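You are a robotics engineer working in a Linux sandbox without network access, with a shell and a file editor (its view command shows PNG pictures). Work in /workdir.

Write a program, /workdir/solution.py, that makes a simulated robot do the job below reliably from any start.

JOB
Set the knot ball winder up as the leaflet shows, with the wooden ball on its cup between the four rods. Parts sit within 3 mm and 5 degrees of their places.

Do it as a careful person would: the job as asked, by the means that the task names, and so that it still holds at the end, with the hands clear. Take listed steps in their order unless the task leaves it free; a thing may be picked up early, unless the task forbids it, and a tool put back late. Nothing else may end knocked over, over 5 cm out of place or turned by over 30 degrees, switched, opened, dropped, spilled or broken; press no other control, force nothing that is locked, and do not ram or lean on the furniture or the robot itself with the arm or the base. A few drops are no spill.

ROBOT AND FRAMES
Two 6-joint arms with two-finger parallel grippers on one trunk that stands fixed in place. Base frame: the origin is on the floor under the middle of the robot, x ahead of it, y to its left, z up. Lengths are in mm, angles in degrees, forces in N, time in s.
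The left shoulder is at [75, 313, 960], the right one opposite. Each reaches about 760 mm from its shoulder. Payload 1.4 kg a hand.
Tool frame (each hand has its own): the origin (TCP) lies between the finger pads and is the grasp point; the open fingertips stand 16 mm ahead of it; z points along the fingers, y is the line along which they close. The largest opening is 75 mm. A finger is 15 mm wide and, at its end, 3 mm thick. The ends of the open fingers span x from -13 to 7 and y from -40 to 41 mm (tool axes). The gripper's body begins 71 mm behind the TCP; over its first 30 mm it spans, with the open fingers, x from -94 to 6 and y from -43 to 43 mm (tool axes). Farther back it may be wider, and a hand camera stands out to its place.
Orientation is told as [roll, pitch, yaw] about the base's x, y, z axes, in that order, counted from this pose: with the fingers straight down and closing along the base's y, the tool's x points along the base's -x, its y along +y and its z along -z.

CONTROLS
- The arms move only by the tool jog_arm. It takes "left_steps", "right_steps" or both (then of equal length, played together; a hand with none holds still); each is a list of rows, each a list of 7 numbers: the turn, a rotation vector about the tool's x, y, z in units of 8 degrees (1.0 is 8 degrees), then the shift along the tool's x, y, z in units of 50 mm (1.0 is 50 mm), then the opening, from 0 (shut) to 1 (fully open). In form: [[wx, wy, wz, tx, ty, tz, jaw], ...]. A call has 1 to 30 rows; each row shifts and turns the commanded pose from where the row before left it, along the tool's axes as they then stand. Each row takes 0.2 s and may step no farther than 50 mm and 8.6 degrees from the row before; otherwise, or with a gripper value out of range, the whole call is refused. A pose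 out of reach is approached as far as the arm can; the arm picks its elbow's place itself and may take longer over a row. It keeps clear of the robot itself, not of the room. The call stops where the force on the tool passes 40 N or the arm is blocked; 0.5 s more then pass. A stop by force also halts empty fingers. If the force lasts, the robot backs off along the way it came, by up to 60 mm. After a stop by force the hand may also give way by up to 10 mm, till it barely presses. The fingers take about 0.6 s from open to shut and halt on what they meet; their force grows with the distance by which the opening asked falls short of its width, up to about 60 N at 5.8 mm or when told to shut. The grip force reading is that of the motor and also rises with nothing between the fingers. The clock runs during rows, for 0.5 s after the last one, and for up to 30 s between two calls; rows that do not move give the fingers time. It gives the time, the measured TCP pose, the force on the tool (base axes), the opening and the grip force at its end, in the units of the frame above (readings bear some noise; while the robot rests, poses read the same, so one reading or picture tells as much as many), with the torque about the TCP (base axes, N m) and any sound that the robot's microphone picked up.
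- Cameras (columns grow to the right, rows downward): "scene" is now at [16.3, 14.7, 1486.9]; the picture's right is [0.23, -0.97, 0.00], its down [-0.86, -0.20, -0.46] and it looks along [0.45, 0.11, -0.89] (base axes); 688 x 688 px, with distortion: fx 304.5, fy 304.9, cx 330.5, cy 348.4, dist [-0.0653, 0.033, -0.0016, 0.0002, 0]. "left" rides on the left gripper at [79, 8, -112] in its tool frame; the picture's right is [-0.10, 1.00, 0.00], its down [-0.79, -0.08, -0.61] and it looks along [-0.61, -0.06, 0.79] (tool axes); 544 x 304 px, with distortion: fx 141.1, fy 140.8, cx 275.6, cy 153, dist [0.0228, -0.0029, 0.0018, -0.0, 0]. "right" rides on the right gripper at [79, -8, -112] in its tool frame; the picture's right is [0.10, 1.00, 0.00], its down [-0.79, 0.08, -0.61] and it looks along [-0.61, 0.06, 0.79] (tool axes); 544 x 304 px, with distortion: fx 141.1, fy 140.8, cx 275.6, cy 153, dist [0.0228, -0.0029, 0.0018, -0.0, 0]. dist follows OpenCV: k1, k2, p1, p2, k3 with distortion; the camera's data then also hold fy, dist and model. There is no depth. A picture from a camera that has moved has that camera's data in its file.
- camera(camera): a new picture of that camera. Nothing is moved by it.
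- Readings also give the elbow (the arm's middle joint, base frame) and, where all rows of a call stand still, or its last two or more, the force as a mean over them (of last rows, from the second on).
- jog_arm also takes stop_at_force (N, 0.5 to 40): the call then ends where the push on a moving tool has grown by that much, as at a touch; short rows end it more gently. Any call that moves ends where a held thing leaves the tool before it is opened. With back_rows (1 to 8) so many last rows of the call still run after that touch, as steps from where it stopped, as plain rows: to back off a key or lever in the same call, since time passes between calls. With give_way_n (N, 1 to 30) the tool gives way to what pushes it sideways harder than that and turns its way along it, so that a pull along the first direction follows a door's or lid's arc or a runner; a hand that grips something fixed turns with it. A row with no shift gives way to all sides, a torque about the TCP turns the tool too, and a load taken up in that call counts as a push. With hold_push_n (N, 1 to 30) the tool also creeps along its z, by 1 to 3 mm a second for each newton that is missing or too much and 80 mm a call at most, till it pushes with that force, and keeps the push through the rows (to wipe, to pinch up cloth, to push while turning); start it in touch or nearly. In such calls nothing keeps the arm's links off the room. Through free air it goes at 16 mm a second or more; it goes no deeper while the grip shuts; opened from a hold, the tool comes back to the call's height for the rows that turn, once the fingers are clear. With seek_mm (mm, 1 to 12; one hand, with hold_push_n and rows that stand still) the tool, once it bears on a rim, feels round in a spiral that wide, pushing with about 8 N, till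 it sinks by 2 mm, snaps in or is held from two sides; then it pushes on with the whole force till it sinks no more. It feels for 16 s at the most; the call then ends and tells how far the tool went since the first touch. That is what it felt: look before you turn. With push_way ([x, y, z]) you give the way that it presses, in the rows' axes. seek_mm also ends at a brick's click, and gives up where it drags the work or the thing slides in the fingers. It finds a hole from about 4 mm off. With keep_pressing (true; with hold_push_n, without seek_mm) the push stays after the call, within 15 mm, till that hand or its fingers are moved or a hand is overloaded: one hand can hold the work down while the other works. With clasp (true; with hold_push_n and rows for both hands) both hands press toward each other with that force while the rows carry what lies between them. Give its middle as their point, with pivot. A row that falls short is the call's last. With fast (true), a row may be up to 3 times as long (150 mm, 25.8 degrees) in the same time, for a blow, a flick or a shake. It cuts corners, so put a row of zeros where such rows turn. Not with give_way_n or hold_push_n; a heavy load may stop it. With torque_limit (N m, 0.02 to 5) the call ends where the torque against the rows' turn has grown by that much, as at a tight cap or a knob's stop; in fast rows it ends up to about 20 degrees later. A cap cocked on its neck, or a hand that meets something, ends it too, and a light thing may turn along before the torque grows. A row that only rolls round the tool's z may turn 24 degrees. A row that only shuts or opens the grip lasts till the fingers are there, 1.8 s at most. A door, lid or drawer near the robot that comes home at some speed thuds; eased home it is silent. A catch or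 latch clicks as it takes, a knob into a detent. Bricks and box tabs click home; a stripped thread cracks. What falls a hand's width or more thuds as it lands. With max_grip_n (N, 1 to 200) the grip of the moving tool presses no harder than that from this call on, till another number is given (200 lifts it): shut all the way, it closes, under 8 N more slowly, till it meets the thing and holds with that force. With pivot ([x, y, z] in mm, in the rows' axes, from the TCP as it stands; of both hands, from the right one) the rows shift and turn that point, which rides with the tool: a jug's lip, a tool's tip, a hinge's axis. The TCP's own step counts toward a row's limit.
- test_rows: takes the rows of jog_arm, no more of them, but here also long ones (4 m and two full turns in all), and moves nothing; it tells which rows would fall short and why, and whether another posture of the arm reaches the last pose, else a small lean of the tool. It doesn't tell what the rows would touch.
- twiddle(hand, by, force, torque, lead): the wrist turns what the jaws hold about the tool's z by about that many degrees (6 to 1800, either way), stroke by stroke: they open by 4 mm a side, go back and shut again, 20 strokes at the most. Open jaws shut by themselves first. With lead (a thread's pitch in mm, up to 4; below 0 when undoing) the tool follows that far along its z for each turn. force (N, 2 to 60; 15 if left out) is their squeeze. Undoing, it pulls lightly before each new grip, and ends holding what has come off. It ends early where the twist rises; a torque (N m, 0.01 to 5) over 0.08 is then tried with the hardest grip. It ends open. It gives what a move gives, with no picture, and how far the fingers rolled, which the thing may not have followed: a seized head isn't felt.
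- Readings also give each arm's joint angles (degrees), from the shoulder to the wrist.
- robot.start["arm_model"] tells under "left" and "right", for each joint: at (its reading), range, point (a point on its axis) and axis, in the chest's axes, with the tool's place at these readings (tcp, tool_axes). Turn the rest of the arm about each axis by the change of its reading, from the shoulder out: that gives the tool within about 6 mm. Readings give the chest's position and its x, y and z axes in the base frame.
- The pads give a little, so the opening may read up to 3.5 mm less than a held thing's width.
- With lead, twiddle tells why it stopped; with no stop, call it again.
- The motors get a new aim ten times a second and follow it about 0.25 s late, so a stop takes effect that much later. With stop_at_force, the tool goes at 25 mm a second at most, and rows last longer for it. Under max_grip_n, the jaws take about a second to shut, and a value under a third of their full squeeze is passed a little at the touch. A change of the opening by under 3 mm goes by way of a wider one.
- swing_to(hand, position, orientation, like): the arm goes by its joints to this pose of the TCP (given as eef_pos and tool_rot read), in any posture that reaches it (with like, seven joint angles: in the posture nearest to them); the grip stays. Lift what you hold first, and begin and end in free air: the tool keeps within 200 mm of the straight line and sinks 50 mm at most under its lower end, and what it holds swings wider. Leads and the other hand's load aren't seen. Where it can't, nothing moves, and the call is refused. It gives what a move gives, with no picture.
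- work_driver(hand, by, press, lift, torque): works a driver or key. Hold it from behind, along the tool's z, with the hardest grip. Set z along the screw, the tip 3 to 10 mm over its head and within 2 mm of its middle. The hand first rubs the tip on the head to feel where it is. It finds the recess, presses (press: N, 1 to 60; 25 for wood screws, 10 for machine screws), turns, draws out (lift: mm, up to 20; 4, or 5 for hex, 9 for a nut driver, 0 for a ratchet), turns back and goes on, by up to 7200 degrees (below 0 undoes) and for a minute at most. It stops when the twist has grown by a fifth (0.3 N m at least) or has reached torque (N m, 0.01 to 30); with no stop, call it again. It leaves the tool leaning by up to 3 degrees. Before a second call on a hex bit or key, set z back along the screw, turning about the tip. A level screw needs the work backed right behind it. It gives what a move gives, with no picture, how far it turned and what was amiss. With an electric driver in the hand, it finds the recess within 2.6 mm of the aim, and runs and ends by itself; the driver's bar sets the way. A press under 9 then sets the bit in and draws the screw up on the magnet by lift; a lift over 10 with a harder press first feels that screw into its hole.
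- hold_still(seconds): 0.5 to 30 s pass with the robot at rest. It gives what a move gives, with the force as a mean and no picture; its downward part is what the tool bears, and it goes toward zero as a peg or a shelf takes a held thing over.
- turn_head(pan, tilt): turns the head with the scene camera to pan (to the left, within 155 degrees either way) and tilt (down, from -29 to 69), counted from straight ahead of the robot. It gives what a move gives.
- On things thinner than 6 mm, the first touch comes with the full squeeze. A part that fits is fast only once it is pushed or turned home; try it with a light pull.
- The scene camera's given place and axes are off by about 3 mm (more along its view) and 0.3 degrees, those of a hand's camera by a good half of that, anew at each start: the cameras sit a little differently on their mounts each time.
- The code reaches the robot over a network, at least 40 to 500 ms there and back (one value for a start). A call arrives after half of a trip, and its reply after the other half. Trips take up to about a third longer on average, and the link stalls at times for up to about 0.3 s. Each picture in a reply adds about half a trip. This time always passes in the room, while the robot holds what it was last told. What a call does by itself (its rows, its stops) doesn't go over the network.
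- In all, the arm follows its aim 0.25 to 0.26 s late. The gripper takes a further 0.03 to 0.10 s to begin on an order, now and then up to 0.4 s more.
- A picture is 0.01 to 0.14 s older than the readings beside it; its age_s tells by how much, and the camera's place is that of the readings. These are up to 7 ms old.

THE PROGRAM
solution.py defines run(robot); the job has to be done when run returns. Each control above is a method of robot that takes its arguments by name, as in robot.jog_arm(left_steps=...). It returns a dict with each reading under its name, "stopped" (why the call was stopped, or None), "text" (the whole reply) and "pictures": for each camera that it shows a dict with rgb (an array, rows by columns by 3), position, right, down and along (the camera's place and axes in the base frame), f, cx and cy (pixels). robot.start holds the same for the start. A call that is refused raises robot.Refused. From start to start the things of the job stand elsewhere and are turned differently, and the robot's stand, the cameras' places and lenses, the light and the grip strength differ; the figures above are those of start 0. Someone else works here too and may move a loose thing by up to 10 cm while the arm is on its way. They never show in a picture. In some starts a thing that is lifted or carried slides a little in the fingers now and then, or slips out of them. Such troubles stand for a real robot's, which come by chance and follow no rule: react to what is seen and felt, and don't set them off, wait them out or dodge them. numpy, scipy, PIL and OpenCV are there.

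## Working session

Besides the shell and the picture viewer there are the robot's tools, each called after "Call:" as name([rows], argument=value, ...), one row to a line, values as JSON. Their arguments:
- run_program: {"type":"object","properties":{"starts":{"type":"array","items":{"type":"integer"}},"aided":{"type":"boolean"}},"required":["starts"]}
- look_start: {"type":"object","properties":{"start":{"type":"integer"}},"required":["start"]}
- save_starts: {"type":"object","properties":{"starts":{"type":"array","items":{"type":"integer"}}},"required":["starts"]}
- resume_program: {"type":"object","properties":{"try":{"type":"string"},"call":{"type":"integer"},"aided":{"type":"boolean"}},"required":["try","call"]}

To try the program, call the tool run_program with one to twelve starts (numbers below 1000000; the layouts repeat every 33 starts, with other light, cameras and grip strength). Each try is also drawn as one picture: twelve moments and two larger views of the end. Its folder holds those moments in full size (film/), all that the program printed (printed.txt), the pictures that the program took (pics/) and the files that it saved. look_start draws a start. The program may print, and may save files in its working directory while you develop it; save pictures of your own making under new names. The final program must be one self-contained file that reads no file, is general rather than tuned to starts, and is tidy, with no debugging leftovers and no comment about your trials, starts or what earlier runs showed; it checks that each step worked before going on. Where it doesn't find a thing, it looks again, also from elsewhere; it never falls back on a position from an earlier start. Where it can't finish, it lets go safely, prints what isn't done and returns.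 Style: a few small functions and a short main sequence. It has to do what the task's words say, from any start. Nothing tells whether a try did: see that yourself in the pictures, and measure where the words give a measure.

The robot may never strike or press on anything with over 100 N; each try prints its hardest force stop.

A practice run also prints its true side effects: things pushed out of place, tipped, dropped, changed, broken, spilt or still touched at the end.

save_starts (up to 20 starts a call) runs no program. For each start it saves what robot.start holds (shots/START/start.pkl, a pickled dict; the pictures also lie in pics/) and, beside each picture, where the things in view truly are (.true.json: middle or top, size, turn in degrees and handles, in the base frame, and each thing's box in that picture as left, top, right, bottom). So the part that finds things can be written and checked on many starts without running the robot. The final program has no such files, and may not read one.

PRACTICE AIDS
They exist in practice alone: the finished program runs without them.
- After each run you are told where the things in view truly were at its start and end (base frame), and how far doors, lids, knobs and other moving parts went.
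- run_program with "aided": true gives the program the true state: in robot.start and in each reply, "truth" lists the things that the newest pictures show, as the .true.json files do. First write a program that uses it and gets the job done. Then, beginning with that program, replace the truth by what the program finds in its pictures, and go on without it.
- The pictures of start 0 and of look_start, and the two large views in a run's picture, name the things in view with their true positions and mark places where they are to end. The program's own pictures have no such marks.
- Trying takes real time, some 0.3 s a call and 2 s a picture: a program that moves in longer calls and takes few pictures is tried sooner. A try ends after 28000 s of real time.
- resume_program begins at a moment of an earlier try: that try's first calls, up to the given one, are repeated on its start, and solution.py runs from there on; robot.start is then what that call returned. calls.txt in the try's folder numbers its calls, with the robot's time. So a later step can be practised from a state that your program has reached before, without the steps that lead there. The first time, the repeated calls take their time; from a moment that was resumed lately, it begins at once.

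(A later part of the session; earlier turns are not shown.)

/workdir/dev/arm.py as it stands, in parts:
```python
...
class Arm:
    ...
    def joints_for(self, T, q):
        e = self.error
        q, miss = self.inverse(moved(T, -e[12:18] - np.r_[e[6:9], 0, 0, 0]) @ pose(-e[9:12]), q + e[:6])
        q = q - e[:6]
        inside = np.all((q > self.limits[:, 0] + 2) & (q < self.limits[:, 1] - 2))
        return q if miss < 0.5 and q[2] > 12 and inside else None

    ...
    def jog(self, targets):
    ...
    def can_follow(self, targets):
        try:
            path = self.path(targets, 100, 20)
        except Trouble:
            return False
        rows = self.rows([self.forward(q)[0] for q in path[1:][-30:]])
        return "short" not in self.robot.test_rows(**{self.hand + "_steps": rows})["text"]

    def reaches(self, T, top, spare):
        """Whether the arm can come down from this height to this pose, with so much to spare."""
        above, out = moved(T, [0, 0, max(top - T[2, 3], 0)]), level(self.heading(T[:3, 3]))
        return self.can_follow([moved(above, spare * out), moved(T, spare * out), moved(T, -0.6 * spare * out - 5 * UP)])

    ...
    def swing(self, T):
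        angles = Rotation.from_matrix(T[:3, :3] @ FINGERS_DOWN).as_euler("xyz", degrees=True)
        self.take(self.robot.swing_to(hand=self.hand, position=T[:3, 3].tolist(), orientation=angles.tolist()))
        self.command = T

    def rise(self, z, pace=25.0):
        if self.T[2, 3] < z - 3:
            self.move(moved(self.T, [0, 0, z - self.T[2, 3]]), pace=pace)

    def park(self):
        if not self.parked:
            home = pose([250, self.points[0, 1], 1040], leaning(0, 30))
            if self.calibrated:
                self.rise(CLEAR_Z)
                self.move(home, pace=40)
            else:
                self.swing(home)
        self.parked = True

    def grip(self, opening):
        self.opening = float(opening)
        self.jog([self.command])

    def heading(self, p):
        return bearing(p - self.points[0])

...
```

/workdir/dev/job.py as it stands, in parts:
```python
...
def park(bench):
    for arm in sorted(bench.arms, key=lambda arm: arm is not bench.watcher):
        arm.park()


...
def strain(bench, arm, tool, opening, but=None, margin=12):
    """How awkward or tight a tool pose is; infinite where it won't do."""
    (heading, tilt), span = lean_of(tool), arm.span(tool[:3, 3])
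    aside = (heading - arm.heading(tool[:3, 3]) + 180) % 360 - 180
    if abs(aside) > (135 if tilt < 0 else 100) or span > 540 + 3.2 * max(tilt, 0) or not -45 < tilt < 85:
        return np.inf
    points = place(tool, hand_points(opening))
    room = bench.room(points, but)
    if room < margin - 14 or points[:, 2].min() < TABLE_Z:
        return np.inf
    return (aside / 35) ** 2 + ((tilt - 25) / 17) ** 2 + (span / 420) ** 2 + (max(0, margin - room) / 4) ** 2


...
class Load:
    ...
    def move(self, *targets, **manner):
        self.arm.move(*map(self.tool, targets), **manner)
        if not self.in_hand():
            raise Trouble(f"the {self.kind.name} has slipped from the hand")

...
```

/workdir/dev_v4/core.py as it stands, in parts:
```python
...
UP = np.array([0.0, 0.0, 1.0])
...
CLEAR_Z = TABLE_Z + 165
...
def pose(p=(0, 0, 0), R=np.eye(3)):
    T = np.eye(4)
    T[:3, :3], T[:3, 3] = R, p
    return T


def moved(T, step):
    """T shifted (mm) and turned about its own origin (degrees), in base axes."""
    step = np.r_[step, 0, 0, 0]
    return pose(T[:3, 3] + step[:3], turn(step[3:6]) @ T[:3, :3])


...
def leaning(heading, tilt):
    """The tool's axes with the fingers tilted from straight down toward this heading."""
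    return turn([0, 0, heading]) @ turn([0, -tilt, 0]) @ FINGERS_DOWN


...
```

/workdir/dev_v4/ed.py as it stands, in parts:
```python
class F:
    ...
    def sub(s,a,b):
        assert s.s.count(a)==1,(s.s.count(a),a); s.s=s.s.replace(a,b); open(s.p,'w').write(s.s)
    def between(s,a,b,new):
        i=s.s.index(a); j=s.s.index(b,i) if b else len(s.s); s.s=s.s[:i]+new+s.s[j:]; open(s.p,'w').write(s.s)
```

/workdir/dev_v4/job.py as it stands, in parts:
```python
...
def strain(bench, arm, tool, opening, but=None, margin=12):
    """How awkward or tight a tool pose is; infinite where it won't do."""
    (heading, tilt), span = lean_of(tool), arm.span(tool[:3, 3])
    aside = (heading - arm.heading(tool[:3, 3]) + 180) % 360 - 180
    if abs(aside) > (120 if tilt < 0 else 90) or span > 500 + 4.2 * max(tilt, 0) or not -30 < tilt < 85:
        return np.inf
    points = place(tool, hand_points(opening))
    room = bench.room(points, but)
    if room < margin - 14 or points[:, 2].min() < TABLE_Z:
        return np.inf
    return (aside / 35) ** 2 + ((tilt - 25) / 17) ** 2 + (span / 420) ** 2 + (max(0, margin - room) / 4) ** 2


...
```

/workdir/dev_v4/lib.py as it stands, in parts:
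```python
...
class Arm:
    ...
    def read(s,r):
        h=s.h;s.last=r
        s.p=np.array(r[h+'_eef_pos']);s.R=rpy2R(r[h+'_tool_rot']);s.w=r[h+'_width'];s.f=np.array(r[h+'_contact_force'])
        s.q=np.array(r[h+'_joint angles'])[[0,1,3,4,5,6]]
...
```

```bash
cd /workdir && cat dev/core.py
```

```text
import contextlib
import copy
import functools
import heapq

import cv2
import numpy as np
from scipy.ndimage import gaussian_filter1d
from scipy.spatial import cKDTree
from scipy.spatial.transform import Rotation

UP = np.array([0.0, 0.0, 1.0])
TABLE_Z = 740.0
BASE_TOP = TABLE_Z + 22
PEG, SHOULDER = 15.0, 101.0
CLEAR_Z = TABLE_Z + 165
FINGERS_DOWN = np.diag([-1.0, 1.0, -1.0])
JOINTS = [0, 1, 3, 4, 5, 6]
DEAD_BAND = np.array([0.22, 0.95, 0.55, 0.6, 0.48, 0.42])
SAG = np.array([0.0, 0.0, 0.2, -0.1, 0.0, 0.0])


class Trouble(Exception):
    """A step could not be done."""


def unit(v):
    return v / np.maximum(np.linalg.norm(v, axis=-1, keepdims=True), 1e-9)


def turn(degrees):
    return cv2.Rodrigues(np.radians(np.asarray(degrees, float)))[0]


def turn_of(R):
    return Rotation.from_matrix(R).as_rotvec(degrees=True)


def pose(p=(0, 0, 0), R=np.eye(3)):
    T = np.eye(4)
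    T[:3, :3], T[:3, 3] = R, p
    return T


def moved(T, step):
    """T shifted (mm) and turned about its own origin (degrees), in base axes."""
    step = np.r_[step, 0, 0, 0]
    return pose(T[:3, 3] + step[:3], turn(step[3:6]) @ T[:3, :3])


def step_to(A, B):
    return np.r_[B[:3, 3] - A[:3, 3], turn_of(B[:3, :3] @ A[:3, :3].T)]


def line(A, B, pace, degrees):
    """Evenly spaced poses after A up to B."""
    step = step_to(A, B)
    count = int(max(np.linalg.norm(step[:3]) / pace, np.linalg.norm(step[3:]) / degrees)) + 1
    return [moved(A, step * k / count) for k in range(1, count + 1)]


def place(T, points):
    return np.asarray(points, float) @ T[:3, :3].T + T[:3, 3]


def spread(*sigmas):
    return np.diag(np.square(np.array(sigmas, float)))


def spun(T, degrees):
    return moved(T, [0, 0, 0, 0, 0, degrees])


def bearing(v):
    return np.degrees(np.arctan2(v[1], v[0]))


def level(degrees):
    return turn([0, 0, degrees])[:, 0]


def leaning(heading, tilt):
    """The tool's axes with the fingers tilted from straight down toward this heading."""
    return turn([0, 0, heading]) @ turn([0, -tilt, 0]) @ FINGERS_DOWN


def lean_of(T):
    heading = bearing(T[:3, 1]) - 90
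    return heading, np.degrees(np.arctan2(T[:3, 2] @ level(heading), -T[2, 2]))


def lies(T):
    return T[2, 2] < 0.5


def unclipped(rgb):
    """The picture with the red and green of overexposed wood restored from its blue."""
    rgb = np.float32(rgb)
    for k, ratio in ((1, 1.31), (0, 1.15)):
        clipped = (rgb[..., k] > 247) & (rgb[..., 2] < 240)
        rgb[..., k] = np.maximum(rgb[..., k], clipped * ratio * rgb[..., k + 1])
    return rgb


class View:
    def __init__(self, picture):
        self.rgb = unclipped(picture["rgb"])
        self.K = np.array([[picture["f"], 0, picture["cx"]],
                           [0, picture.get("fy", picture["f"]), picture["cy"]], [0, 0, 1.0]])
        self.dist = np.array(picture.get("dist", np.zeros(5)), float)
        axes = np.array([picture["right"], picture["down"], picture["along"]]).T
        self.T = pose(picture["position"], Rotation.from_matrix(axes).as_matrix())
        self.hidden = np.zeros(self.rgb.shape[:2], np.uint8)
        self.floor, self.channels = 0.0, {}

    @property
    def eye(self):
        return self.T[:3, 3]

    def pixels(self, points):
        c = (points - self.eye) @ self.T[:3, :3]
        depth = np.maximum(c[..., 2], 0.3 * np.hypot(c[..., 0], c[..., 1]) + 1e-6)
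        x, y = c[..., 0] / depth, c[..., 1] / depth
        r = x * x + y * y
        k1, k2, p1, p2, k3 = self.dist
        g = 1 + r * (k1 + r * (k2 + r * k3))
        u = x * g + 2 * p1 * x * y + p2 * (r + 2 * x * x)
        v = y * g + 2 * p2 * x * y + p1 * (r + 2 * y * y)
        return np.stack([u, v], -1) * np.diag(self.K)[:2] + self.K[:2, 2]

    def on_level(self, points, z):
        """Where the lines of sight through these points meet this height."""
        return self.eye + (points - self.eye) * (z - self.eye[2]) / (points[..., 2:] - self.eye[2])

    def without(self, solids, floor=0.0):
        """The same view, less what lies behind these convex clouds of points or under this height."""
        view = copy.copy(self)
        view.hidden, view.floor = self.hidden.copy(), floor
        for points in solids:
            points = points[(points - self.eye) @ self.T[:3, 2] > 5]
            if len(points):
                cv2.fillConvexPoly(view.hidden, cv2.convexHull(np.int32(np.round(self.pixels(points)))), 255)
        return view

    def channel(self, weights):
        """Two mixes of the colours, evened out for light, and their gradients."""
        if weights not in self.channels:
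            light = cv2.GaussianBlur(self.rgb.mean(2), (0, 0), 12) + 12
            image = self.rgb @ np.float32(weights).T / light[..., None]
            self.channels[weights] = image, np.gradient(cv2.GaussianBlur(image, (0, 0), 1.4), axis=(1, 0))
        return self.channels[weights]


def sample(image, uv, outside=0.0):
    flat = np.float32(uv).reshape(-1, uv.shape[-2], 2)
    values = cv2.remap(image, flat, None, cv2.INTER_LINEAR, borderValue=(outside,) * 4)
    return values.reshape(uv.shape[:-1] + image.shape[2:])


# Outlines are rows of a point, its tangent, the outward direction and the sign of the contrast.
def ring(centre, radius, count, sign, axis=UP):
    a = unit(np.cross(axis, [0.6, 0.8, 0.01]))
    angles = np.arange(count)[:, None] * 2 * np.pi / count
    out = np.cos(angles) * a + np.sin(angles) * np.cross(axis, a)
    return np.c_[centre + radius * out, np.cross(axis, out), out, np.full(count, sign)]


def edge(a, b, out, count, sign):
    a, b = np.asarray(a, float), np.asarray(b, float)
    along = (np.arange(count)[:, None] + 0.5) / count
    return np.c_[a + along * (b - a), np.tile(np.r_[unit(b - a), out, sign], (count, 1))]


def arc(toward, radius, z, angles, sign):
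    """Points of a level circle at these angles either side of a direction."""
    ahead, angles = unit(toward * [1, 1, 0]), np.radians(np.r_[angles, np.negative(angles)])[:, None]
    out = np.cos(angles) * ahead + np.sin(angles) * np.cross(UP, ahead)
    return np.c_[z * UP + radius * out, np.cross(UP, out), out, np.full(len(out), sign)]


def flanks(eye, radius, z0, z1, count, sign):
    """The two silhouette lines of an upright cylinder."""
    angle = np.degrees(np.arccos(min(1.0, radius / np.hypot(*eye[:2]))))
    return np.vstack([edge(radius * out + z0 * UP, radius * out + z1 * UP, out, count, sign)
                      for out in arc(eye, 1, 0, [angle], sign)[:, :3]])


def slab(eye, half_x, half_y, top, count, sign, bottom=None):
    """The edges of a flat box; top edges that face the eye have no sure contrast."""
    parts = []
    for out in np.array([[1.0, 0, 0], [0, 1, 0], [-1, 0, 0], [0, -1, 0]]):
        middle, side = out * [half_x, half_y, 0] + top * UP, np.cross(UP, out) * [half_x, half_y, 0]
        facing = (eye - middle) @ out > 0
        parts.append(edge(middle - side, middle + side, out, count // 2 if facing else count, 0 if facing else sign))
        if facing and bottom is not None:
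            parts.append(edge(middle - side, middle + side, out, count, sign) + np.r_[(bottom - top) * UP, np.zeros(7)])
    return np.vstack(parts)


def shifted(outline, eye, by):
    return outline(eye - by) + np.r_[by, np.zeros(7)]


INNER = np.array([[18.0, -18, 0], [18, 18, 0], [-18, -18, 0], [-18, 18, 0]])
OUTER = np.array([[42.0, 0, 0], [-42, 0, 0], [0, 42, 0], [0, -42, 0]])
SLOTS = np.array([[0.0, 24, -PEG], [0, -24, -PEG], [48, 24, -PEG], [48, -24, -PEG]])


def base_outline(eye):
    holes = [ring(c, 4.45, 10, 1) for c in [np.zeros(3), *INNER, *OUTER] if eye[2] > 0.3 * np.hypot(*eye[:2])]
    return np.vstack(holes + [slab(eye, 60, 60, 0, 22, 1)])


def block_outline(eye):
    return np.vstack([slab(eye, 66, 42, 0, 20, 1), ring([-48, 0, 0], 4.45, 10, 1)])


def rest_outline(eye):
    return slab(eye, 25, 25, 12, 10, 1)


def turned(profile, spacing, sign):
    """The outline of a turned part, from the (radius, height) corners of its profile, foot first."""
    corners = np.array([(0, profile[0][1]), *profile, (0, profile[-1][1])], float)
    normals = unit(np.diff(corners, axis=0))[:, ::-1] * [1, -1]
    sides = np.array([np.r_[a + (b - a) * (k + 0.5) / count, n] for a, b, n in zip(corners, corners[1:], normals)
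                      for count in [int(np.ceil((b - a)[1] / spacing))] for k in range(count)])
    rims = np.array([np.r_[c, m, n, angle] for c, m, n in zip(corners[1:], normals, normals[1:]) if m[0] * n[1] - m[1] * n[0] > 0.3
                     for angle in (np.arange(2 * int(c[0] + 2)) + 0.5) * np.pi / int(c[0] + 2)])
    march = np.arange(2.0, 30, 2)[:, None, None]

    def outline(eye):
        far, facing = np.hypot(*eye[:2]), np.arctan2(eye[1], eye[0])

        def rows(r, z, angle, lift, along):
            out = np.c_[np.cos(facing + angle), np.sin(facing + angle), 0 * angle]
            tangent = np.cross(UP, out) if along is None else -lift[:, 1:] * out + lift[:, :1] * UP
            return np.c_[r[:, None] * out + z[:, None] * UP, tangent, lift[:, :1] * out + lift[:, 1:] * UP, sign + 0 * r]

        r, z, nr, nz = sides.T
        cosine = (r - nz / nr * (eye[2] - z)) / far
        r, z, nr, nz, cosine = np.c_[sides, cosine][np.abs(cosine) < 1].T
        flank = np.vstack([rows(r, z, side * np.arccos(cosine), np.c_[nr, nz], True) for side in (1, -1)])
        r, z, mr, mz, nr, nz, angle = rims.T
        faces = [a * (far * np.cos(angle) - r) + b * (eye[2] - z) > 0 for a, b in ((mr, mz), (nr, nz))]
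        rim = rows(r, z, angle, np.c_[mr + nr, mz + nz], None)
        found = np.vstack([flank, rim[faces[0] != faces[1]]])
        ray = found[:, :3] + unit(eye - found[:, :3]) * np.vstack([march, -march])
        inside = np.hypot(ray[..., 0], ray[..., 1]) < np.interp(ray[..., 2], corners[:, 1], corners[:, 0], 0, 0) - 0.1
        return found[~inside.any(0)]
    return outline


ROD_PROFILE = [(3.5, 0), (4, PEG), (6, PEG), (6, SHOULDER), (4, SHOULDER), (3.5, 116)]
rod_outline = turned(ROD_PROFILE, 5, 0)
post_outline = turned([(3.5, 0), (4, PEG), (6, PEG), (6, 33), (10.4, 38), (10.4, 42)], 3, -1)


def standing_rod_outline(eye):
    rows = rod_outline(eye)
    return rows[rows[:, 2] >= PEG]


def ball_outline(eye):
    k = 19 / np.linalg.norm(eye)
    return ring(eye * k * k, 19 * np.sqrt(1 - k * k), 36, 0, unit(eye))


def keeper_outline(eye):
    ahead = unit(eye * [1, 1, 0])
    holes = [ring(c + 8 * UP, 4.6, 8, 0) for c in INNER if c @ ahead > -20]
    return np.vstack([slab(eye, 28, 28, 8, 10, -1, bottom=0), *holes,
                      arc(eye, 8, 8, [15, 45], 0), flanks(eye, 8, 8, 26, 3, 0), ring(26 * UP, 8, 8, 0)])


GREY, YELLOW, RED, WARM, WOODY = (1 / 3, 1 / 3, 1 / 3), (0.3, 0.6, -1.45), (1, -1.3, 0), (1, 0, -1.45), (1, 0, -1)


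class Kind:
    """A sort of thing.

    solid: a stack of (half x, half y, corner radius, bottom, top); rests: its poses on a surface;
    tint: its lightness, redness and yellowness against the table's; patch: height, radius and length of that colour;
    grip: the height at which it is held, and its width there; plain: the share of its outline that shows it is there.
    """

    def __init__(self, name, solid, outline=None, colours=(GREY, WARM), contrast=0.05, rests=(),
                 tint=None, patch=None, grip=None, size_doubt=0.0, plain=0.5):
        self.name, self.solid, self.outline, self.colours, self.contrast = name, solid, outline, colours, contrast
        self.rests, self.tint, self.patch, self.grip, self.size_doubt, self.plain = rests, tint, patch, grip, size_doubt, plain
        out = ring(np.zeros(3), 1, 12, 0)[:, :3]
        self.shells = [np.vstack([np.sign(out) * [x, y, 0] + r * out + z * UP for z in np.linspace(z0, z1, 2 + int(z1 - z0) // 25)])
                       for x, y, r, z0, z1 in solid]
        self.cloud = np.vstack(self.shells)

    def distance(self, T, points, most=50.0):
        """The least distance from the points to the thing at T."""
        cloud, points = place(T, self.cloud), points.reshape(-1, 3)
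        for k in (2, 0, 1):
            points = points[(points[:, k] > cloud[:, k].min() - most) & (points[:, k] < cloud[:, k].max() + most)]
        local = place(np.linalg.inv(T), points)
        for x, y, r, z0, z1 in self.solid if len(local) else ():
            beside = np.abs(local[:, :2]) - [x, y]
            beside = np.linalg.norm(np.maximum(beside, 0), axis=1) + np.minimum(beside.max(1), 0) - r
            most = min(most, np.maximum(beside, np.abs(local[:, 2] - (z0 + z1) / 2) - (z1 - z0) / 2).min())
        return most

    def fit(self, view, prior, cov, outline=None):
        """Blur falsifies a small thing's size, so its distance is left to the prior."""
        ray = np.r_[unit(place(prior, self.shells[0].mean(0)) - view.eye), 0, 0, 0]
        total = cov + self.size_doubt ** 2 * np.outer(ray, ray) + spread(0.25, 0.25, 0.25, 0.1, 0.1, 0.1)
        draws = int(np.clip(30 * np.trace(cov), 600, 20000))
        found = fit(view, self.colours, outline or self.outline, prior, total, self.contrast, draws)
        gain = cov @ np.linalg.inv(total)
        found.T = moved(prior, gain @ step_to(prior, found.T))
        found.cov = cov - gain @ (total - found.cov) @ gain.T
        return found


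def resting(height, yaws=(0,), tilt=0):
    return [pose(height * UP, turn([0, 0, yaw]) @ turn([0, tilt, 0])) for yaw in yaws]


SQUARE, ROUND = (0, 30, -30), range(0, 360, 30)
BASE = Kind("base", [(60, 60, 0, -22, 0)], base_outline, contrast=0.08, rests=resting(22, SQUARE),
            tint=(-0.63, 0.11, -0.08), patch=(0, 55, 0))
BLOCK = Kind("rod block", [(66, 42, 0, -22, 0)], block_outline, contrast=0.04, rests=resting(22, ROUND),
             tint=(-0.42, 0.11, 0.04), patch=(0, 45, 0), plain=0.4)
REST = Kind("ball rest", [(25, 25, 0, 0, 12)], rest_outline, rests=resting(0, SQUARE),
            tint=(-0.42, 0.11, 0.06), patch=(12, 25, 0))
ROD = Kind("rod", [(0, 0, 6, 0, 116)], rod_outline, contrast=0.04, grip=(90, 12), size_doubt=4, plain=0.4)
FALLEN_ROD = Kind("rod", ROD.solid, turned(ROD_PROFILE, 5, 1), (WOODY, GREY), rests=resting(6, range(0, 180, 10), 90),
                  tint=(0.1, -0.1, -0.22), patch=(58, 5, 96), grip=ROD.grip, size_doubt=4)
POST = Kind("cup post", [(0, 0, 6, 0, 36), (0, 0, 11, 36, 42)], post_outline, (YELLOW, GREY),
            rests=resting(0) + resting(4, ROUND, 79), tint=(-0.5, 0.15, 0.6), patch=(29, 10, 0), grip=(38, 22), size_doubt=8)
BALL = Kind("ball", [(0, 0, 19, -10, 10), (0, 0, 14, -19, 19)], ball_outline, contrast=0.04, rests=resting(19),
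            tint=(-0.1, 0.06, 0.07), patch=(0, 18, 0), grip=(-2, 38), size_doubt=5)
KEEPER = Kind("keeper", [(28, 28, 0, 0, 8), (0, 0, 8, 8, 26)], keeper_outline, (RED, GREY), 0.06, rests=resting(0, SQUARE),
              tint=(-0.7, 0.78, -0.15), patch=(8, 26, 0), grip=(24, 16), size_doubt=2, plain=0.35)
LEAFLET = Kind("leaflet", [(135 - z / 2, 210, 0, z - 10, z + 30) for z in range(0, 260, 30)])
PAD, LENS = np.array([-2.0, 0, 5]), np.array([79.0, 0, -112])
FINGER = [(16, -13, 3), (6, -20, 4), (-6, -30, 7), (-18, -42, 10), (-30, -55, 14), (-42, -75, 20), (-55, -95, 28)]


def finger_points(opening, side):
    return np.array([[x, side * (opening / 2 + y), z] for z, far, thick in FINGER
                     for x in np.linspace(7, far, 2 - far // 9) for y in (0, thick)])


def box_points(low, high):
    return np.stack(np.meshgrid(*[np.linspace(a, b, 2 + (b - a) // 14) for a, b in zip(low, high)]), -1).reshape(-1, 3)


BODY = box_points((-94, -43, -101), (6, 43, -58))
CAMERA, WRIST = box_points((0, -20, -130), (100, 20, -104)), box_points((-130, -35, -190), (-15, 35, -110))


def hand_parts(opening):
    return [finger_points(opening, 1), finger_points(opening, -1), BODY, CAMERA, WRIST]


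@functools.lru_cache
def hand_points(opening):
    return np.vstack(hand_parts(opening))


def traced(view, outline, T):
    """Pixels, picture normals, signs and pixel shift per step of the visible outline at T."""
    rows = outline(place(np.linalg.inv(T), view.eye))
    points = place(T, rows[:, :3])
    uv = view.pixels(points)
    slope = np.stack([(view.pixels(points + 0.01 * e) - uv) / 0.01 for e in np.eye(3)], -1)
    tangent, out = (np.einsum("nij,nj->ni", slope, rows[:, k:k + 3] @ T[:3, :3].T) for k in (3, 6))
    normal = unit(tangent)[:, ::-1] * [1, -1]
    normal *= np.sign(np.sum(normal * out, 1))[:, None]
    shift = np.concatenate([slope, np.radians(np.cross((points - T[:3, 3])[:, None], slope))], -1)
    seen = (sample(view.hidden, uv, 255) == 0) & (points[:, 2] > view.floor)
    return uv[seen], normal[seen], rows[seen, 9], shift[seen]


def signed(slope, sign):
    return np.where(sign == 0, np.hypot(slope[..., 0], slope[..., 1]), slope[..., 0] * sign)


class Fit:
    """A pose, its covariance, and how well and at how many points the outline met edges there."""

    def __init__(self, T, cov, score, share, count):
        self.T, self.cov, self.score, self.share, self.count = T, cov, score, share, count


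def snap(view, image, outline, T, prior, cov, contrast):
    """Pulls the outline from T onto the nearest edges, held by the prior."""
    stiffness = np.linalg.inv(cov)
    for reach in (3.0, 2.0, 1.5, 1.5):
        uv, normal, sign, shift = traced(view, outline, T)
        if len(uv) < 6:
            return Fit(prior, cov, -1e9, 0.0, 0)
        offsets = np.arange(-reach - 1.5, reach + 1.6, 0.5)
        profile = sample(image, uv[:, None] + normal[:, None] * offsets[:, None])
        slope = signed(2 * gaussian_filter1d(profile, 1.1, axis=1, order=1), sign[:, None])
        peak = np.argmax(slope[:, 3:-3], 1) + 3
        a, b, c = (slope[np.arange(len(uv)), peak + k] for k in (-1, 0, 1))
        gap = offsets[peak] + 0.5 * np.clip(0.5 * (a - c) / np.minimum(a - 2 * b + c, -1e-9), -1, 1)
        trust = np.tanh(np.maximum(b, 0) / contrast) ** 2 * (b >= np.maximum(a, c))
        J, away, step = np.einsum("ni,nij->nj", normal, shift), step_to(prior, T), np.zeros(6)
        for width in (reach / 2, reach / 3, reach / 4, reach / 4):
            weight = trust / (1 + ((gap - J @ step) / width) ** 2) ** 2
            info = J.T * (weight / 0.5 ** 2)
            step = np.linalg.solve(info @ J + stiffness, info @ gap - stiffness @ away)
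        T = moved(T, step)
    good = np.sum(trust * np.exp(-0.5 * ((gap - J @ step) / 0.6) ** 2))
    away = step_to(prior, T)
    return Fit(T, np.linalg.inv(info @ J + stiffness), good - 0.25 * away @ stiffness @ away,
               good / len(uv), len(uv))


def fit(view, weights, outline, prior, cov, contrast=0.05, draws=3000):
    """The pose near the prior at which the outline lies best on the picture's edges."""
    image, (across, down) = view.channel(weights)
    uv, normal, sign, shift = traced(view, outline, prior)
    if len(uv) < 6:
        return Fit(prior, cov, -1e9, 0.0, 0)
    normals = np.random.default_rng(0).standard_normal((draws, 6))
    steps = normals @ np.linalg.cholesky(cov).T
    at = uv + np.tensordot(steps, shift, (1, 2))
    slope = sample(across, at) * normal[:, :1] + sample(down, at) * normal[:, 1:]
    score = np.tanh(signed(slope, sign) / contrast) * (sample(view.hidden, at, 255) == 0)
    score = score.sum(1) - 0.25 * (normals ** 2).sum(1)
    starts = [prior] + [moved(prior, steps[i]) for i in np.argsort(-score)[:6]]
    best = max((snap(view, image, outline, T, prior, cov, contrast) for T in starts), key=lambda f: f.score)
    return snap(view, image, outline, best.T, prior, cov, contrast)
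```

```bash
cd /workdir && cat dev/survey.py dev/build.py dev/ed.py dev/stub*.py dev/tlying.py dev/fake.py dev/stat.sh dev/lg; cat dev/harness.py
```

```text
from core import *

GRID = np.dstack([*np.meshgrid(np.arange(140, 860, 2.0), np.arange(-460, 460, 2.0), indexing="ij"), np.zeros((360, 460))])


def tints(view, z):
    """The picture laid out at height z, as lightness, redness and yellowness against the table's."""
    uv = view.pixels(GRID + z * UP)
    rgb = np.log(cv2.GaussianBlur(sample(view.rgb, uv), (0, 0), 1) + 12)
    tint = np.dstack([rgb.mean(2), rgb[..., 0] - rgb[..., 1], rgb[..., 1] - rgb[..., 2]])
    middle = tint[(np.abs(GRID[..., :2] - [500, 0]) < [110, 440]).all(2) & (sample(view.hidden, uv, 255) == 0)]
    if len(middle) < 100:
        return 0 * tint
    return tint - np.median(middle[middle[:, 2] > np.percentile(middle[:, 2], 30)], 0)


def disc(radius):
    return cv2.getStructuringElement(cv2.MORPH_ELLIPSE, (int(radius) | 1,) * 2)


def largest_hull(mask):
    shapes = cv2.findContours(cv2.morphologyEx(np.uint8(mask), cv2.MORPH_OPEN, disc(5)), cv2.RETR_EXTERNAL,
                              cv2.CHAIN_APPROX_SIMPLE)[0]
    return cv2.convexHull(max(shapes, key=cv2.contourArea)) if shapes else np.zeros((1, 1, 2), np.int32)


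def filled(hull):
    return cv2.fillConvexPoly(np.zeros(GRID.shape[:2], np.uint8), hull, 1) > 0


def free_table(view):
    """Where the table top shows, less the leaflet, and the leaflet's pose."""
    tint = tints(view, TABLE_Z)
    table = filled(largest_hull((np.abs(tint) < [0.35, 0.06, 0.09]).all(2)))
    paper = largest_hull(table & (tint[..., 0] > -0.3) & (tint[..., 2] < -0.11) & (GRID[..., 0] > 400))
    if cv2.contourArea(paper) < 3000:
        return table, None
    corners = cv2.approxPolyDP(paper, 4, True)[:, 0]
    corners = GRID[corners[:, 1], corners[:, 0]]
    a, b = max(zip(corners, np.roll(corners, 1, 0)), key=lambda ends: ends[0][1] - ends[1][1])
    back = np.cross(unit(a - b), UP)
    leaflet = pose((a + b) / 2 + 135 * back + TABLE_Z * UP, np.c_[back, unit(a - b), UP])
    return table & ~filled(paper), leaflet


def patch_mean(image, radius, reach):
    """The image's mean over a disc that is drawn out by reach to both sides."""
    size = int(radius + np.linalg.norm(reach)) // 2
    middle, reach = np.array([size, size]), np.int32(np.round(reach[1::-1] / 2))
    patch = cv2.line(np.zeros((2 * size + 1,) * 2, np.uint8), middle - reach, middle + reach, 1, int(radius))
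    return cv2.filter2D(image, -1, patch / patch.sum())


def spots(view, kind, area, count):
    """The places in the area whose colour is most like that of this kind, how much, and the rests that suit each."""
    height, radius, length = kind.patch
    z, tint = TABLE_Z + place(kind.rests[0], height * UP)[2], np.array(kind.tint)
    miss = (tints(view, z) - tint) / ([0.2, 0.025, 0.04] + np.abs(tint) * [0.1, 0.2, 0.4])
    alike = np.exp(-0.5 * (miss ** 2).sum(2)).astype(np.float32)
    scores = np.array([patch_mean(alike, radius, reach) - 0.7 * patch_mean(alike, max(1.7 * radius, 15), reach)
                       for reach in length / 2 * np.array(kind.rests)[:, :3, 2]])
    scores *= sample(np.uint8(area), (view.on_level(GRID + z * UP, TABLE_Z) - GRID[0, 0])[..., 1::-1] / 2)
    score = scores.max(0)
    peaks = (score == cv2.dilate(score, disc(2 * radius + length / 4))) & (score > max(0.06, 0.4 * score.max()))
    return [(GRID[i, j] + z * UP, score[i, j], np.array(kind.rests)[scores[:, i, j] == score[i, j]])
            for i, j in sorted(np.argwhere(peaks), key=lambda at: -score[tuple(at)])[:count]]


def settled(T, found):
    """The found pose with the tilt of T."""
    return moved(T, step_to(T, found) * [1, 1, 1, 0, 0, 1])


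def search(view, kind, area, surface, outline=None):
    """The best outline fit among the spots of the right colour; surface(point) is the height under a point."""
    fits, slack = [], 3 + kind.patch[1] / 5
    for point, colour, rests in spots(view, kind, area, 3):
        for rest in rests:
            patch = place(rest, kind.patch[0] * UP)
            floor = surface(view.on_level(point, BASE_TOP + patch[2]))
            prior = moved(rest, view.on_level(point, floor + patch[2]) - patch)
            found = kind.fit(view, prior, spread(slack, slack, 0.5, 0.2, 0.2, 10), outline)
            found.T, found.colour = settled(prior, found.T), colour
            fits.append(found)
        if max(found.share for found in fits) > 0.6:
            break
    return max(fits, key=lambda found: found.share + found.colour, default=None)
"""concatenates the dev modules into one file"""
import re,sys
HEAD='''"""Sets up the knot ball winder: cup post, ball, the two far rods, the two near rods, keeper.

Things are found by colour and by fitting their outlines to the pictures. Each arm learns the error of its readings
from pictures of the base; while one hand places a part, the other hand's camera watches it from the side.
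"""
'''
parts=[]
for m in ('core','survey','arm','job'):
    L=[l for l in open(f'/workdir/dev/{m}.py').read().split('\n') if not l.endswith('#D') and not re.match(r'from (core|arm|survey) import',l)]
    parts.append('\n'.join(L).strip('\n'))
open(sys.argv[1] if len(sys.argv)>1 else '/workdir/solution.py','w').write(HEAD+'\n\n\n'.join(parts)+'\n')
class F:
    def __init__(s,p): s.p='/workdir/dev/'+p; s.s=open(s.p).read()
    def sub(s,a,b):
        assert s.s.count(a)==1,(s.s.count(a),a); s.s=s.s.replace(a,b); open(s.p,'w').write(s.s)
    def between(s,a,b,new):
        i=s.s.index(a); j=s.s.index(b,i) if b else len(s.s); s.s=s.s[:i]+new+s.s[j:]; open(s.p,'w').write(s.s)
import sys;sys.path.insert(0,'/workdir/dev')
import harness, job
def run(robot): harness.launch(job.run, robot)
import sys;sys.path.insert(0,'/workdir/dev')
import harness, job, zlib, json, os
def run(robot):
    k=zlib.crc32(json.dumps(robot.start['left_eef_pos']).encode())
    plan=json.load(open('/workdir/dev/drops.json'))
    for name,nth,frac in plan[k%len(plan)]: harness.inject(robot,job,name,nth,frac)
    harness.launch(job.run, robot)
import sys;sys.path.insert(0,'/workdir/dev')
import harness, job, zlib, json
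def run(robot):
    del job.STEPS[1:]
    harness.topple(robot,job,zlib.crc32(json.dumps(robot.start['left_eef_pos']).encode()))
    harness.launch(job.run, robot)
"""offline: can a lying post be stood up?  tlying.py layouts..."""
from fake import *
import time,io,contextlib,collections
rng=np.random.default_rng(int(sys.argv[1]));LOG=[];KEPT=[]
dbg.planned=lambda kind,cost,arm,tool,end:LOG.append(f'{arm.hand[0]}{cost:.0f}:'+'>'.join(f'{(lean_of(T)[0]-arm.heading(T[:3,3])+180)%360-180:.0f}/{lean_of(T)[1]:.0f}' for T in (tool,end)))
def go(arm,*targets,**k):arm.q=arm.path(targets,25,5)[-1];arm.read=arm.command=arm.T;arm.width=20
Arm.move=go
def pick(bench,arm,kind,start,tool):
    KEPT.append(LOG[-1]+f' s{(lean_of(tool)[0]-bearing(start[:3,2])+90)%180-90:.0f}')
    arm.move(moved(tool,[0,0,max(CLEAR_Z-tool[2,3],60)]),tool);bench.load=Load(bench,arm,kind,start);del bench.loose[kind];bench.load.move(moved(start,40*UP))
def put(bench,goal):carry(bench.load,moved(goal,[0,0,30]));bench.load.move(goal);bench.load=None;bench.loose[POST]=goal
job.pick_up,job.put_down=pick,put
C=collections.Counter()
for n in sys.argv[2:]:
    b=bench_for(n);home=b.loose.pop(POST)[:3,3]
    for k in range(6):
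        b.loose.pop(POST,None);b.load=None
        while 1:
            p=home+rng.uniform(40,100)*level(rng.uniform(0,360))
            if b.room(np.array([p+10*UP]))>30 and b.table[int(p[0]-140)//2,int(p[1]+460)//2]:break
        T=moved(resting(4,[rng.uniform(0,360)],79)[0],p);b.loose[POST]=T;KEPT.clear();t=time.time()
        try:
            with contextlib.redirect_stdout(io.StringIO()):
                for _ in range(2):
                    [parked(a) for a in b.arms];goals=[spun(b.goal(0),y) for y in range(0,360,10)]
                    way=plan(b,POST,[b.loose[POST]],goals)
                    if way:break
                    bring_near(b,POST,[b.loose[POST]],goals)
                else: raise Trouble('twice')
                pick(b,way[0],POST,way[1],way[2]);carry(b.load,moved(way[3],40*UP));b.watcher=None;stand_by(b,b.load,way[3]);r='ok' if b.watcher else 'no watcher'
        except Trouble as e:r=str(e)
        C[r,len(KEPT)]+=1
        if r!='ok' or len(KEPT)>1 or os.environ.get('V'):print(n,p.round()[:2],'base',b.base[:2,3].round(),round(bearing(T[:3,2])),KEPT,r,f'{time.time()-t:.0f}s',flush=True)
print(C)
import sys,pickle,os,json;sys.path.insert(0,'/workdir/dev')
import harness,dbg,job
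from job import *
class Fake:
    class Refused(Exception):pass
    n=0;truth=None
    def __init__(s,n=0):s.start=pickle.load(open(f'/workdir/shots/{n}/start.pkl','rb'))
    def test_rows(s,**k):s.n+=1;return {'text':'ok'}
def parked(arm):
    arm.q=arm.inverse(pose([250,arm.points[0,1],1040],leaning(0,30)),np.array([0,5,92,50,90,0.]))[0];arm.read=arm.command=arm.T
def bench_for(n):
    """a bench from the truth of scenes/n"""
    b=Bench(Fake(0));[parked(a) for a in b.arms]
    s=pickle.load(open(f'/workdir/scenes/{n}/scene0.pkl','rb'));view=View(s['pic']);b.table,leaf=free_table(view)
    b.loose={} if leaf is None else {LEAFLET:leaf};seen=dbg.seen;dbg.seen=lambda *a:None
    b.base=b.search(view,BASE,0.3);b.base[2,3]=BASE_TOP
    for kind in (BLOCK,KEEPER,REST,BALL,POST):b.loose[kind]=b.search(view,kind,0.25)
    dbg.seen=seen;return b
#!/bin/bash
for f in /workdir/runs/$1/out.txt; do echo "$(basename $(dirname $f)): pecks $(awk '/ peck /{for(i=1;i<=NF;i++)if($i=="peck")n=$(i+1)+1} /^STEP|^The|^Not/{if(n)printf "%d ",n;n=0}' $f)| $(grep -E '^Trouble|REFUSED|Error|^Not' $f | cut -c1-70 | tr '\n' ';')"; done
#!/bin/bash
# lg RUN LEVEL : log lines indented by less than LEVEL
for f in /workdir/runs/$1/out.txt; do echo "== $f"; grep -vE "^ {${2:-3},}" $f | sed -E 's/ +/ /g; s/\[ /[/g; s/-0\.([] ])/0\1/g; s/\.([] ])/\1/g' | cut -c1-${3:-150}; done
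import pickle,sys,contextlib,traceback,numpy as np,cv2,time
np.set_printoptions(precision=1,suppress=True,linewidth=200)
STD=('t:','left_','right_','chest','head','left joints','right joints','taken','stops so far')
class Rec:
    """records calls; hides nothing"""
    def __init__(s,robot):
        s._r=robot;s.start=robot.start;s.Refused=robot.Refused;s.log=[('start',{},slim(robot.start))];s.n=0;s.truth=robot.start.get('truth')
    def __getattr__(s,name):
        def call(**kw):
            s.n+=1
            try: r=getattr(s._r,name)(**kw)
            except s.Refused as e:
                s.log.append((name,kw,('refused',str(e))));print(f'  #{s.n} REFUSED',name,e);raise
            s.log.append((name,kw,slim(r)))
            for c,p in r.get('pictures',{}).items(): cv2.imwrite(f'p{s.n:03d}_{c}.png',p['rgb'][...,::-1])
            if r.get('truth') is not None:s.truth=r['truth']
            x=[l for l in r['text'].split('\n') if not l.startswith(STD)]
            if x and name!='test_rows':print(f'  #{s.n} {name}:',' | '.join(x)[:600])
            return r
        return call
def slim(r):
    r=dict(r);r['pictures']={c:{k:v for k,v in p.items() if k!='rgb'} for c,p in r.get('pictures',{}).items()};return r
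def launch(fn,robot):
    R=Rec(robot);t=time.time();c=time.process_time()
    with open('out.txt','w',buffering=1) as f, contextlib.redirect_stdout(f):
        try: fn(R)
        except Exception: traceback.print_exc(file=f);err=traceback.format_exc()[-150:]
        else: err=''
    pickle.dump(R.log,open('log.pkl','wb'));print(f'real {time.time()-t:.0f}s cpu {time.process_time()-c:.0f}s',err)
class End(BaseException):pass
class Replay:
    """plays a logged try back, for offline work on the perception"""
    class Refused(Exception):pass
    def __init__(s,d):
        s.d=d;s.log=pickle.load(open(d+'/log.pkl','rb'));s.n=0;s.start=s.full(0);s.truth=s.start.get('truth')
    def full(s,i):
        r=dict(s.log[i][2]);r['pictures']={c:dict(p,rgb=cv2.imread(f'{s.d}/p{i:03d}_{c}.png' if i else f'{s.d}/pics/000_{c}.png')[...,::-1].copy()) for c,p in r['pictures'].items()};return r
    def __getattr__(s,name):
        def call(**kw):
            s.n+=1
            if s.n>=len(s.log) or s.log[s.n][0]!=name: raise End(f'diverged at {s.n}: {name}')
            if isinstance(s.log[s.n][2],tuple): raise s.Refused(s.log[s.n][2][1])
            r=s.full(s.n)
            if r.get('truth') is not None:s.truth=r['truth']
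            return r
        return call
def truth(robot,name): return [t for t in robot.truth if t['name']==name]
def inject(robot,job,kind_name,nth=0,frac=0.5,opening=45):
    """dev only: lets the nth held thing of this kind fall part-way along its carry"""
    import core
    carry=job.carry;count=[0]
    def faulty(load,goal):
        if load.kind.name==kind_name:
            count[0]+=1
            if count[0]==nth+1:
                T=load.T
                if frac>0: carry(load,core.moved(T,core.step_to(T,goal)*[frac,frac,0,0,0,0]))
                print('INJECT drop',kind_name,load.T[:3,3]);load.arm.grip(min(75,load.arm.width+12));load.arm.grip(0)
        return carry(load,goal)
    job.carry=faulty
def topple(robot,job,seed):
    """dev only: the first held post is laid over at a random spot near its place"""
    import core
    carry=job.carry;rng=np.random.default_rng(seed);done=[]
    def faulty(load,goal):
        if not done:
            done.append(1);b=load.bench
            for _ in range(3000):
                p=load.origin[:3,3]+rng.uniform(30,100)*core.level(rng.uniform(0,360));h=rng.uniform(0,360)
                T=core.pose(p+9*core.UP,core.turn(35*core.level(h+90))@load.T[:3,:3]);tool=load.tool(T)
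                if b.room(np.array([p+10*core.UP,p+10*core.UP+40*core.level(h)]))>28 and b.table[int(p[0]-140)//2,int(p[1]+460)//2] and job.strain(b,load.arm,tool,50)<20 and load.arm.reaches(tool,tool[2,3]+40,5):
                    try: carry(load,core.moved(T,30*core.UP));break
                    except core.Trouble: pass
            load.move(T,pace=8);print('INJECT topple',p,round(h));load.arm.grip(55);load.arm.rise(load.arm.T[2,3]+60);load.arm.grip(0)
            raise core.Trouble('injected')
        return carry(load,goal)
    job.carry=faulty
```

```bash
cd /workdir/dev && python3 - <<'E'
from ed import F
F('job.py').sub("not -45 < tilt < 85","not -30 < tilt < 85")
a=F('arm.py')
a.between("    def park(self):","    def grip(self",'''    def park(self):
        """Rises and draws back; where no straight way is open, as well as the arm can."""
        home = pose([250, self.points[0, 1], 1040], leaning(0, 30))
        if self.calibrated and not self.parked:
            with contextlib.suppress(Trouble):
                self.rise(CLEAR_Z)
                self.move(home, pace=40)
                self.parked = True
        if not self.parked and self.read[2, 3] < CLEAR_Z:
            with contextlib.suppress(Trouble):
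                self.jog([moved(self.read, (CLEAR_Z - self.read[2, 3]) * UP)])
        if not self.parked:
            self.swing(home)
        self.parked = True

''')
a.sub("return q if miss < 0.5 and q[2] > 12 and inside else None","return q if miss < 0.5 and 12 < q[2] < 156 and inside else None")
a.sub("""        return self.can_follow([moved(above, spare * out), moved(T, spare * out), moved(T, -0.6 * spare * out - 5 * UP)])""",
"""        far, near = spare * out, -0.6 * spare * out
        return self.can_follow([moved(above, far), moved(T, far), moved(T, near - 5 * UP), moved(above, near)])""")
E
(python3 tlying.py 1 0 3 6 11 17 21 2>&1 | tail -30)
```

```text
0 [401.  70.] base [503.  18.] 10 ['r22:-65/36>59/36 s-30', 'r20:89/-15>5/64 s0'] ok 6s
0 [380.  70.] base [503.  18.] 119 ['r13:66/24>89/24 s0', 'r20:89/-15>5/64 s0'] ok 5s
0 [507. 140.] base [503.  18.] 145 ['l18:-62/33>11/33 s-45', 'l26:-125/-15>3/64 s0'] ok 10s
0 [516. 137.] base [503.  18.] -136 ['r11:1/36>-62/36 s0', 'r25:119/-15>5/64 s0'] ok 7s
0 [397.  33.] base [503.  18.] -30 ['r17:-41/24>-64/24 s30', 'r21:-94/-15>5/64 s0'] ok 18s
3 [311. 105.] base [398.  17.] -53 ['r17:73/15>-62/15 s0', 'r24:119/-15>-3/64 s0'] ok 5s
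3 [395. 141.] base [398.  17.] -128 ['r6:-0/21>-62/21 s0', 'r24:119/-15>-3/64 s0'] ok 5s
6 [733. 144.] base [495. -84.] 54 [] no hand can take the fallen cup post 16s
6 [702. 122.] base [495. -84.] 152 ['l12:-13/45>62/45 s0', 'l25:-119/-15>2/64 s0'] ok 5s
6 [722. 176.] base [495. -84.] -118 [] no hand can take the fallen cup post 21s
6 [692.  80.] base [495. -84.] -41 [] no hand can take the fallen cup post 19s
6 [650. 244.] base [495. -84.] -83 ['l19:-45/48>-90/48 s30', 'l25:-119/-15>2/64 s0'] ok 7s
6 [673. 118.] base [495. -84.] 23 [] no hand can take the fallen cup post 17s
11 [594.  79.] base [554. -35.] 94 [] no hand can take the fallen cup post 15s
11 [472.  60.] base [554. -35.] 71 ['l21:-84/0>59/-0 s0', 'l26:-122/-15>4/64 s0'] ok 8s
11 [580. 101.] base [554. -35.] 93 [] no hand can take the fallen cup post 13s
11 [604.  63.] base [554. -35.] -81 [] no hand can take the fallen cup post 15s
11 [449.  76.] base [554. -35.] 28 ['l26:-111/-3>74/-3 s15', 'l26:-122/-15>4/64 s0'] ok 7s
11 [482.  75.] base [554. -35.] -77 ['l11:-16/18>-92/18 s30', 'l26:-122/-15>4/64 s0'] ok 7s
17 [369. 112.] base [400.  14.] -171 ['l7:45/27>55/27 s0', 'l25:-126/-15>-0/64 s0'] ok 4s
17 [369. 233.] base [400.  14.] -57 ['l5:-41/27>23/27 s0', 'l18:23/-15>-0/64 s0'] ok 4s
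17 [336. 236.] base [400.  14.] 142 ['l4:-29/24>55/24 s0', 'l25:-126/-15>-0/64 s0'] ok 5s
17 [391. 262.] base [400.  14.] -4 ['l7:2/33>23/33 s0', 'l18:23/-15>-0/64 s0'] ok 4s
21 [495.  30.] base [393.  17.] 6 ['l4:36/27>30/27 s0', 'l13:29/-15>1/64 s0'] ok 6s
21 [575.  96.] base [393.  17.] -34 [] no hand can take the fallen cup post 16s
21 [544.  70.] base [393.  17.] 0 ['l4:24/33>30/33 s0', 'l13:29/-15>1/64 s0'] ok 8s
21 [508.  11.] base [393.  17.] 140 ['l12:-8/15>62/15 s-0', 'l24:-119/-15>1/64 s0'] ok 6s
21 [489. -22.] base [393.  17.] -50 ['l13:-12/33>30/33 s0', 'l13:29/-15>1/64 s0'] ok 6s
21 [490. -18.] base [393.  17.] 104 ['l14:-43/18>62/18 s0', 'l24:-119/-15>1/64 s0'] ok 6s
Counter({('ok', 2): 22, ('no hand can take the fallen cup post', 0): 8, ('ok', 1): 6})
```

```bash
cd /workdir && cp dev/stub_post.py solution.py
```

```text
(no output)
```

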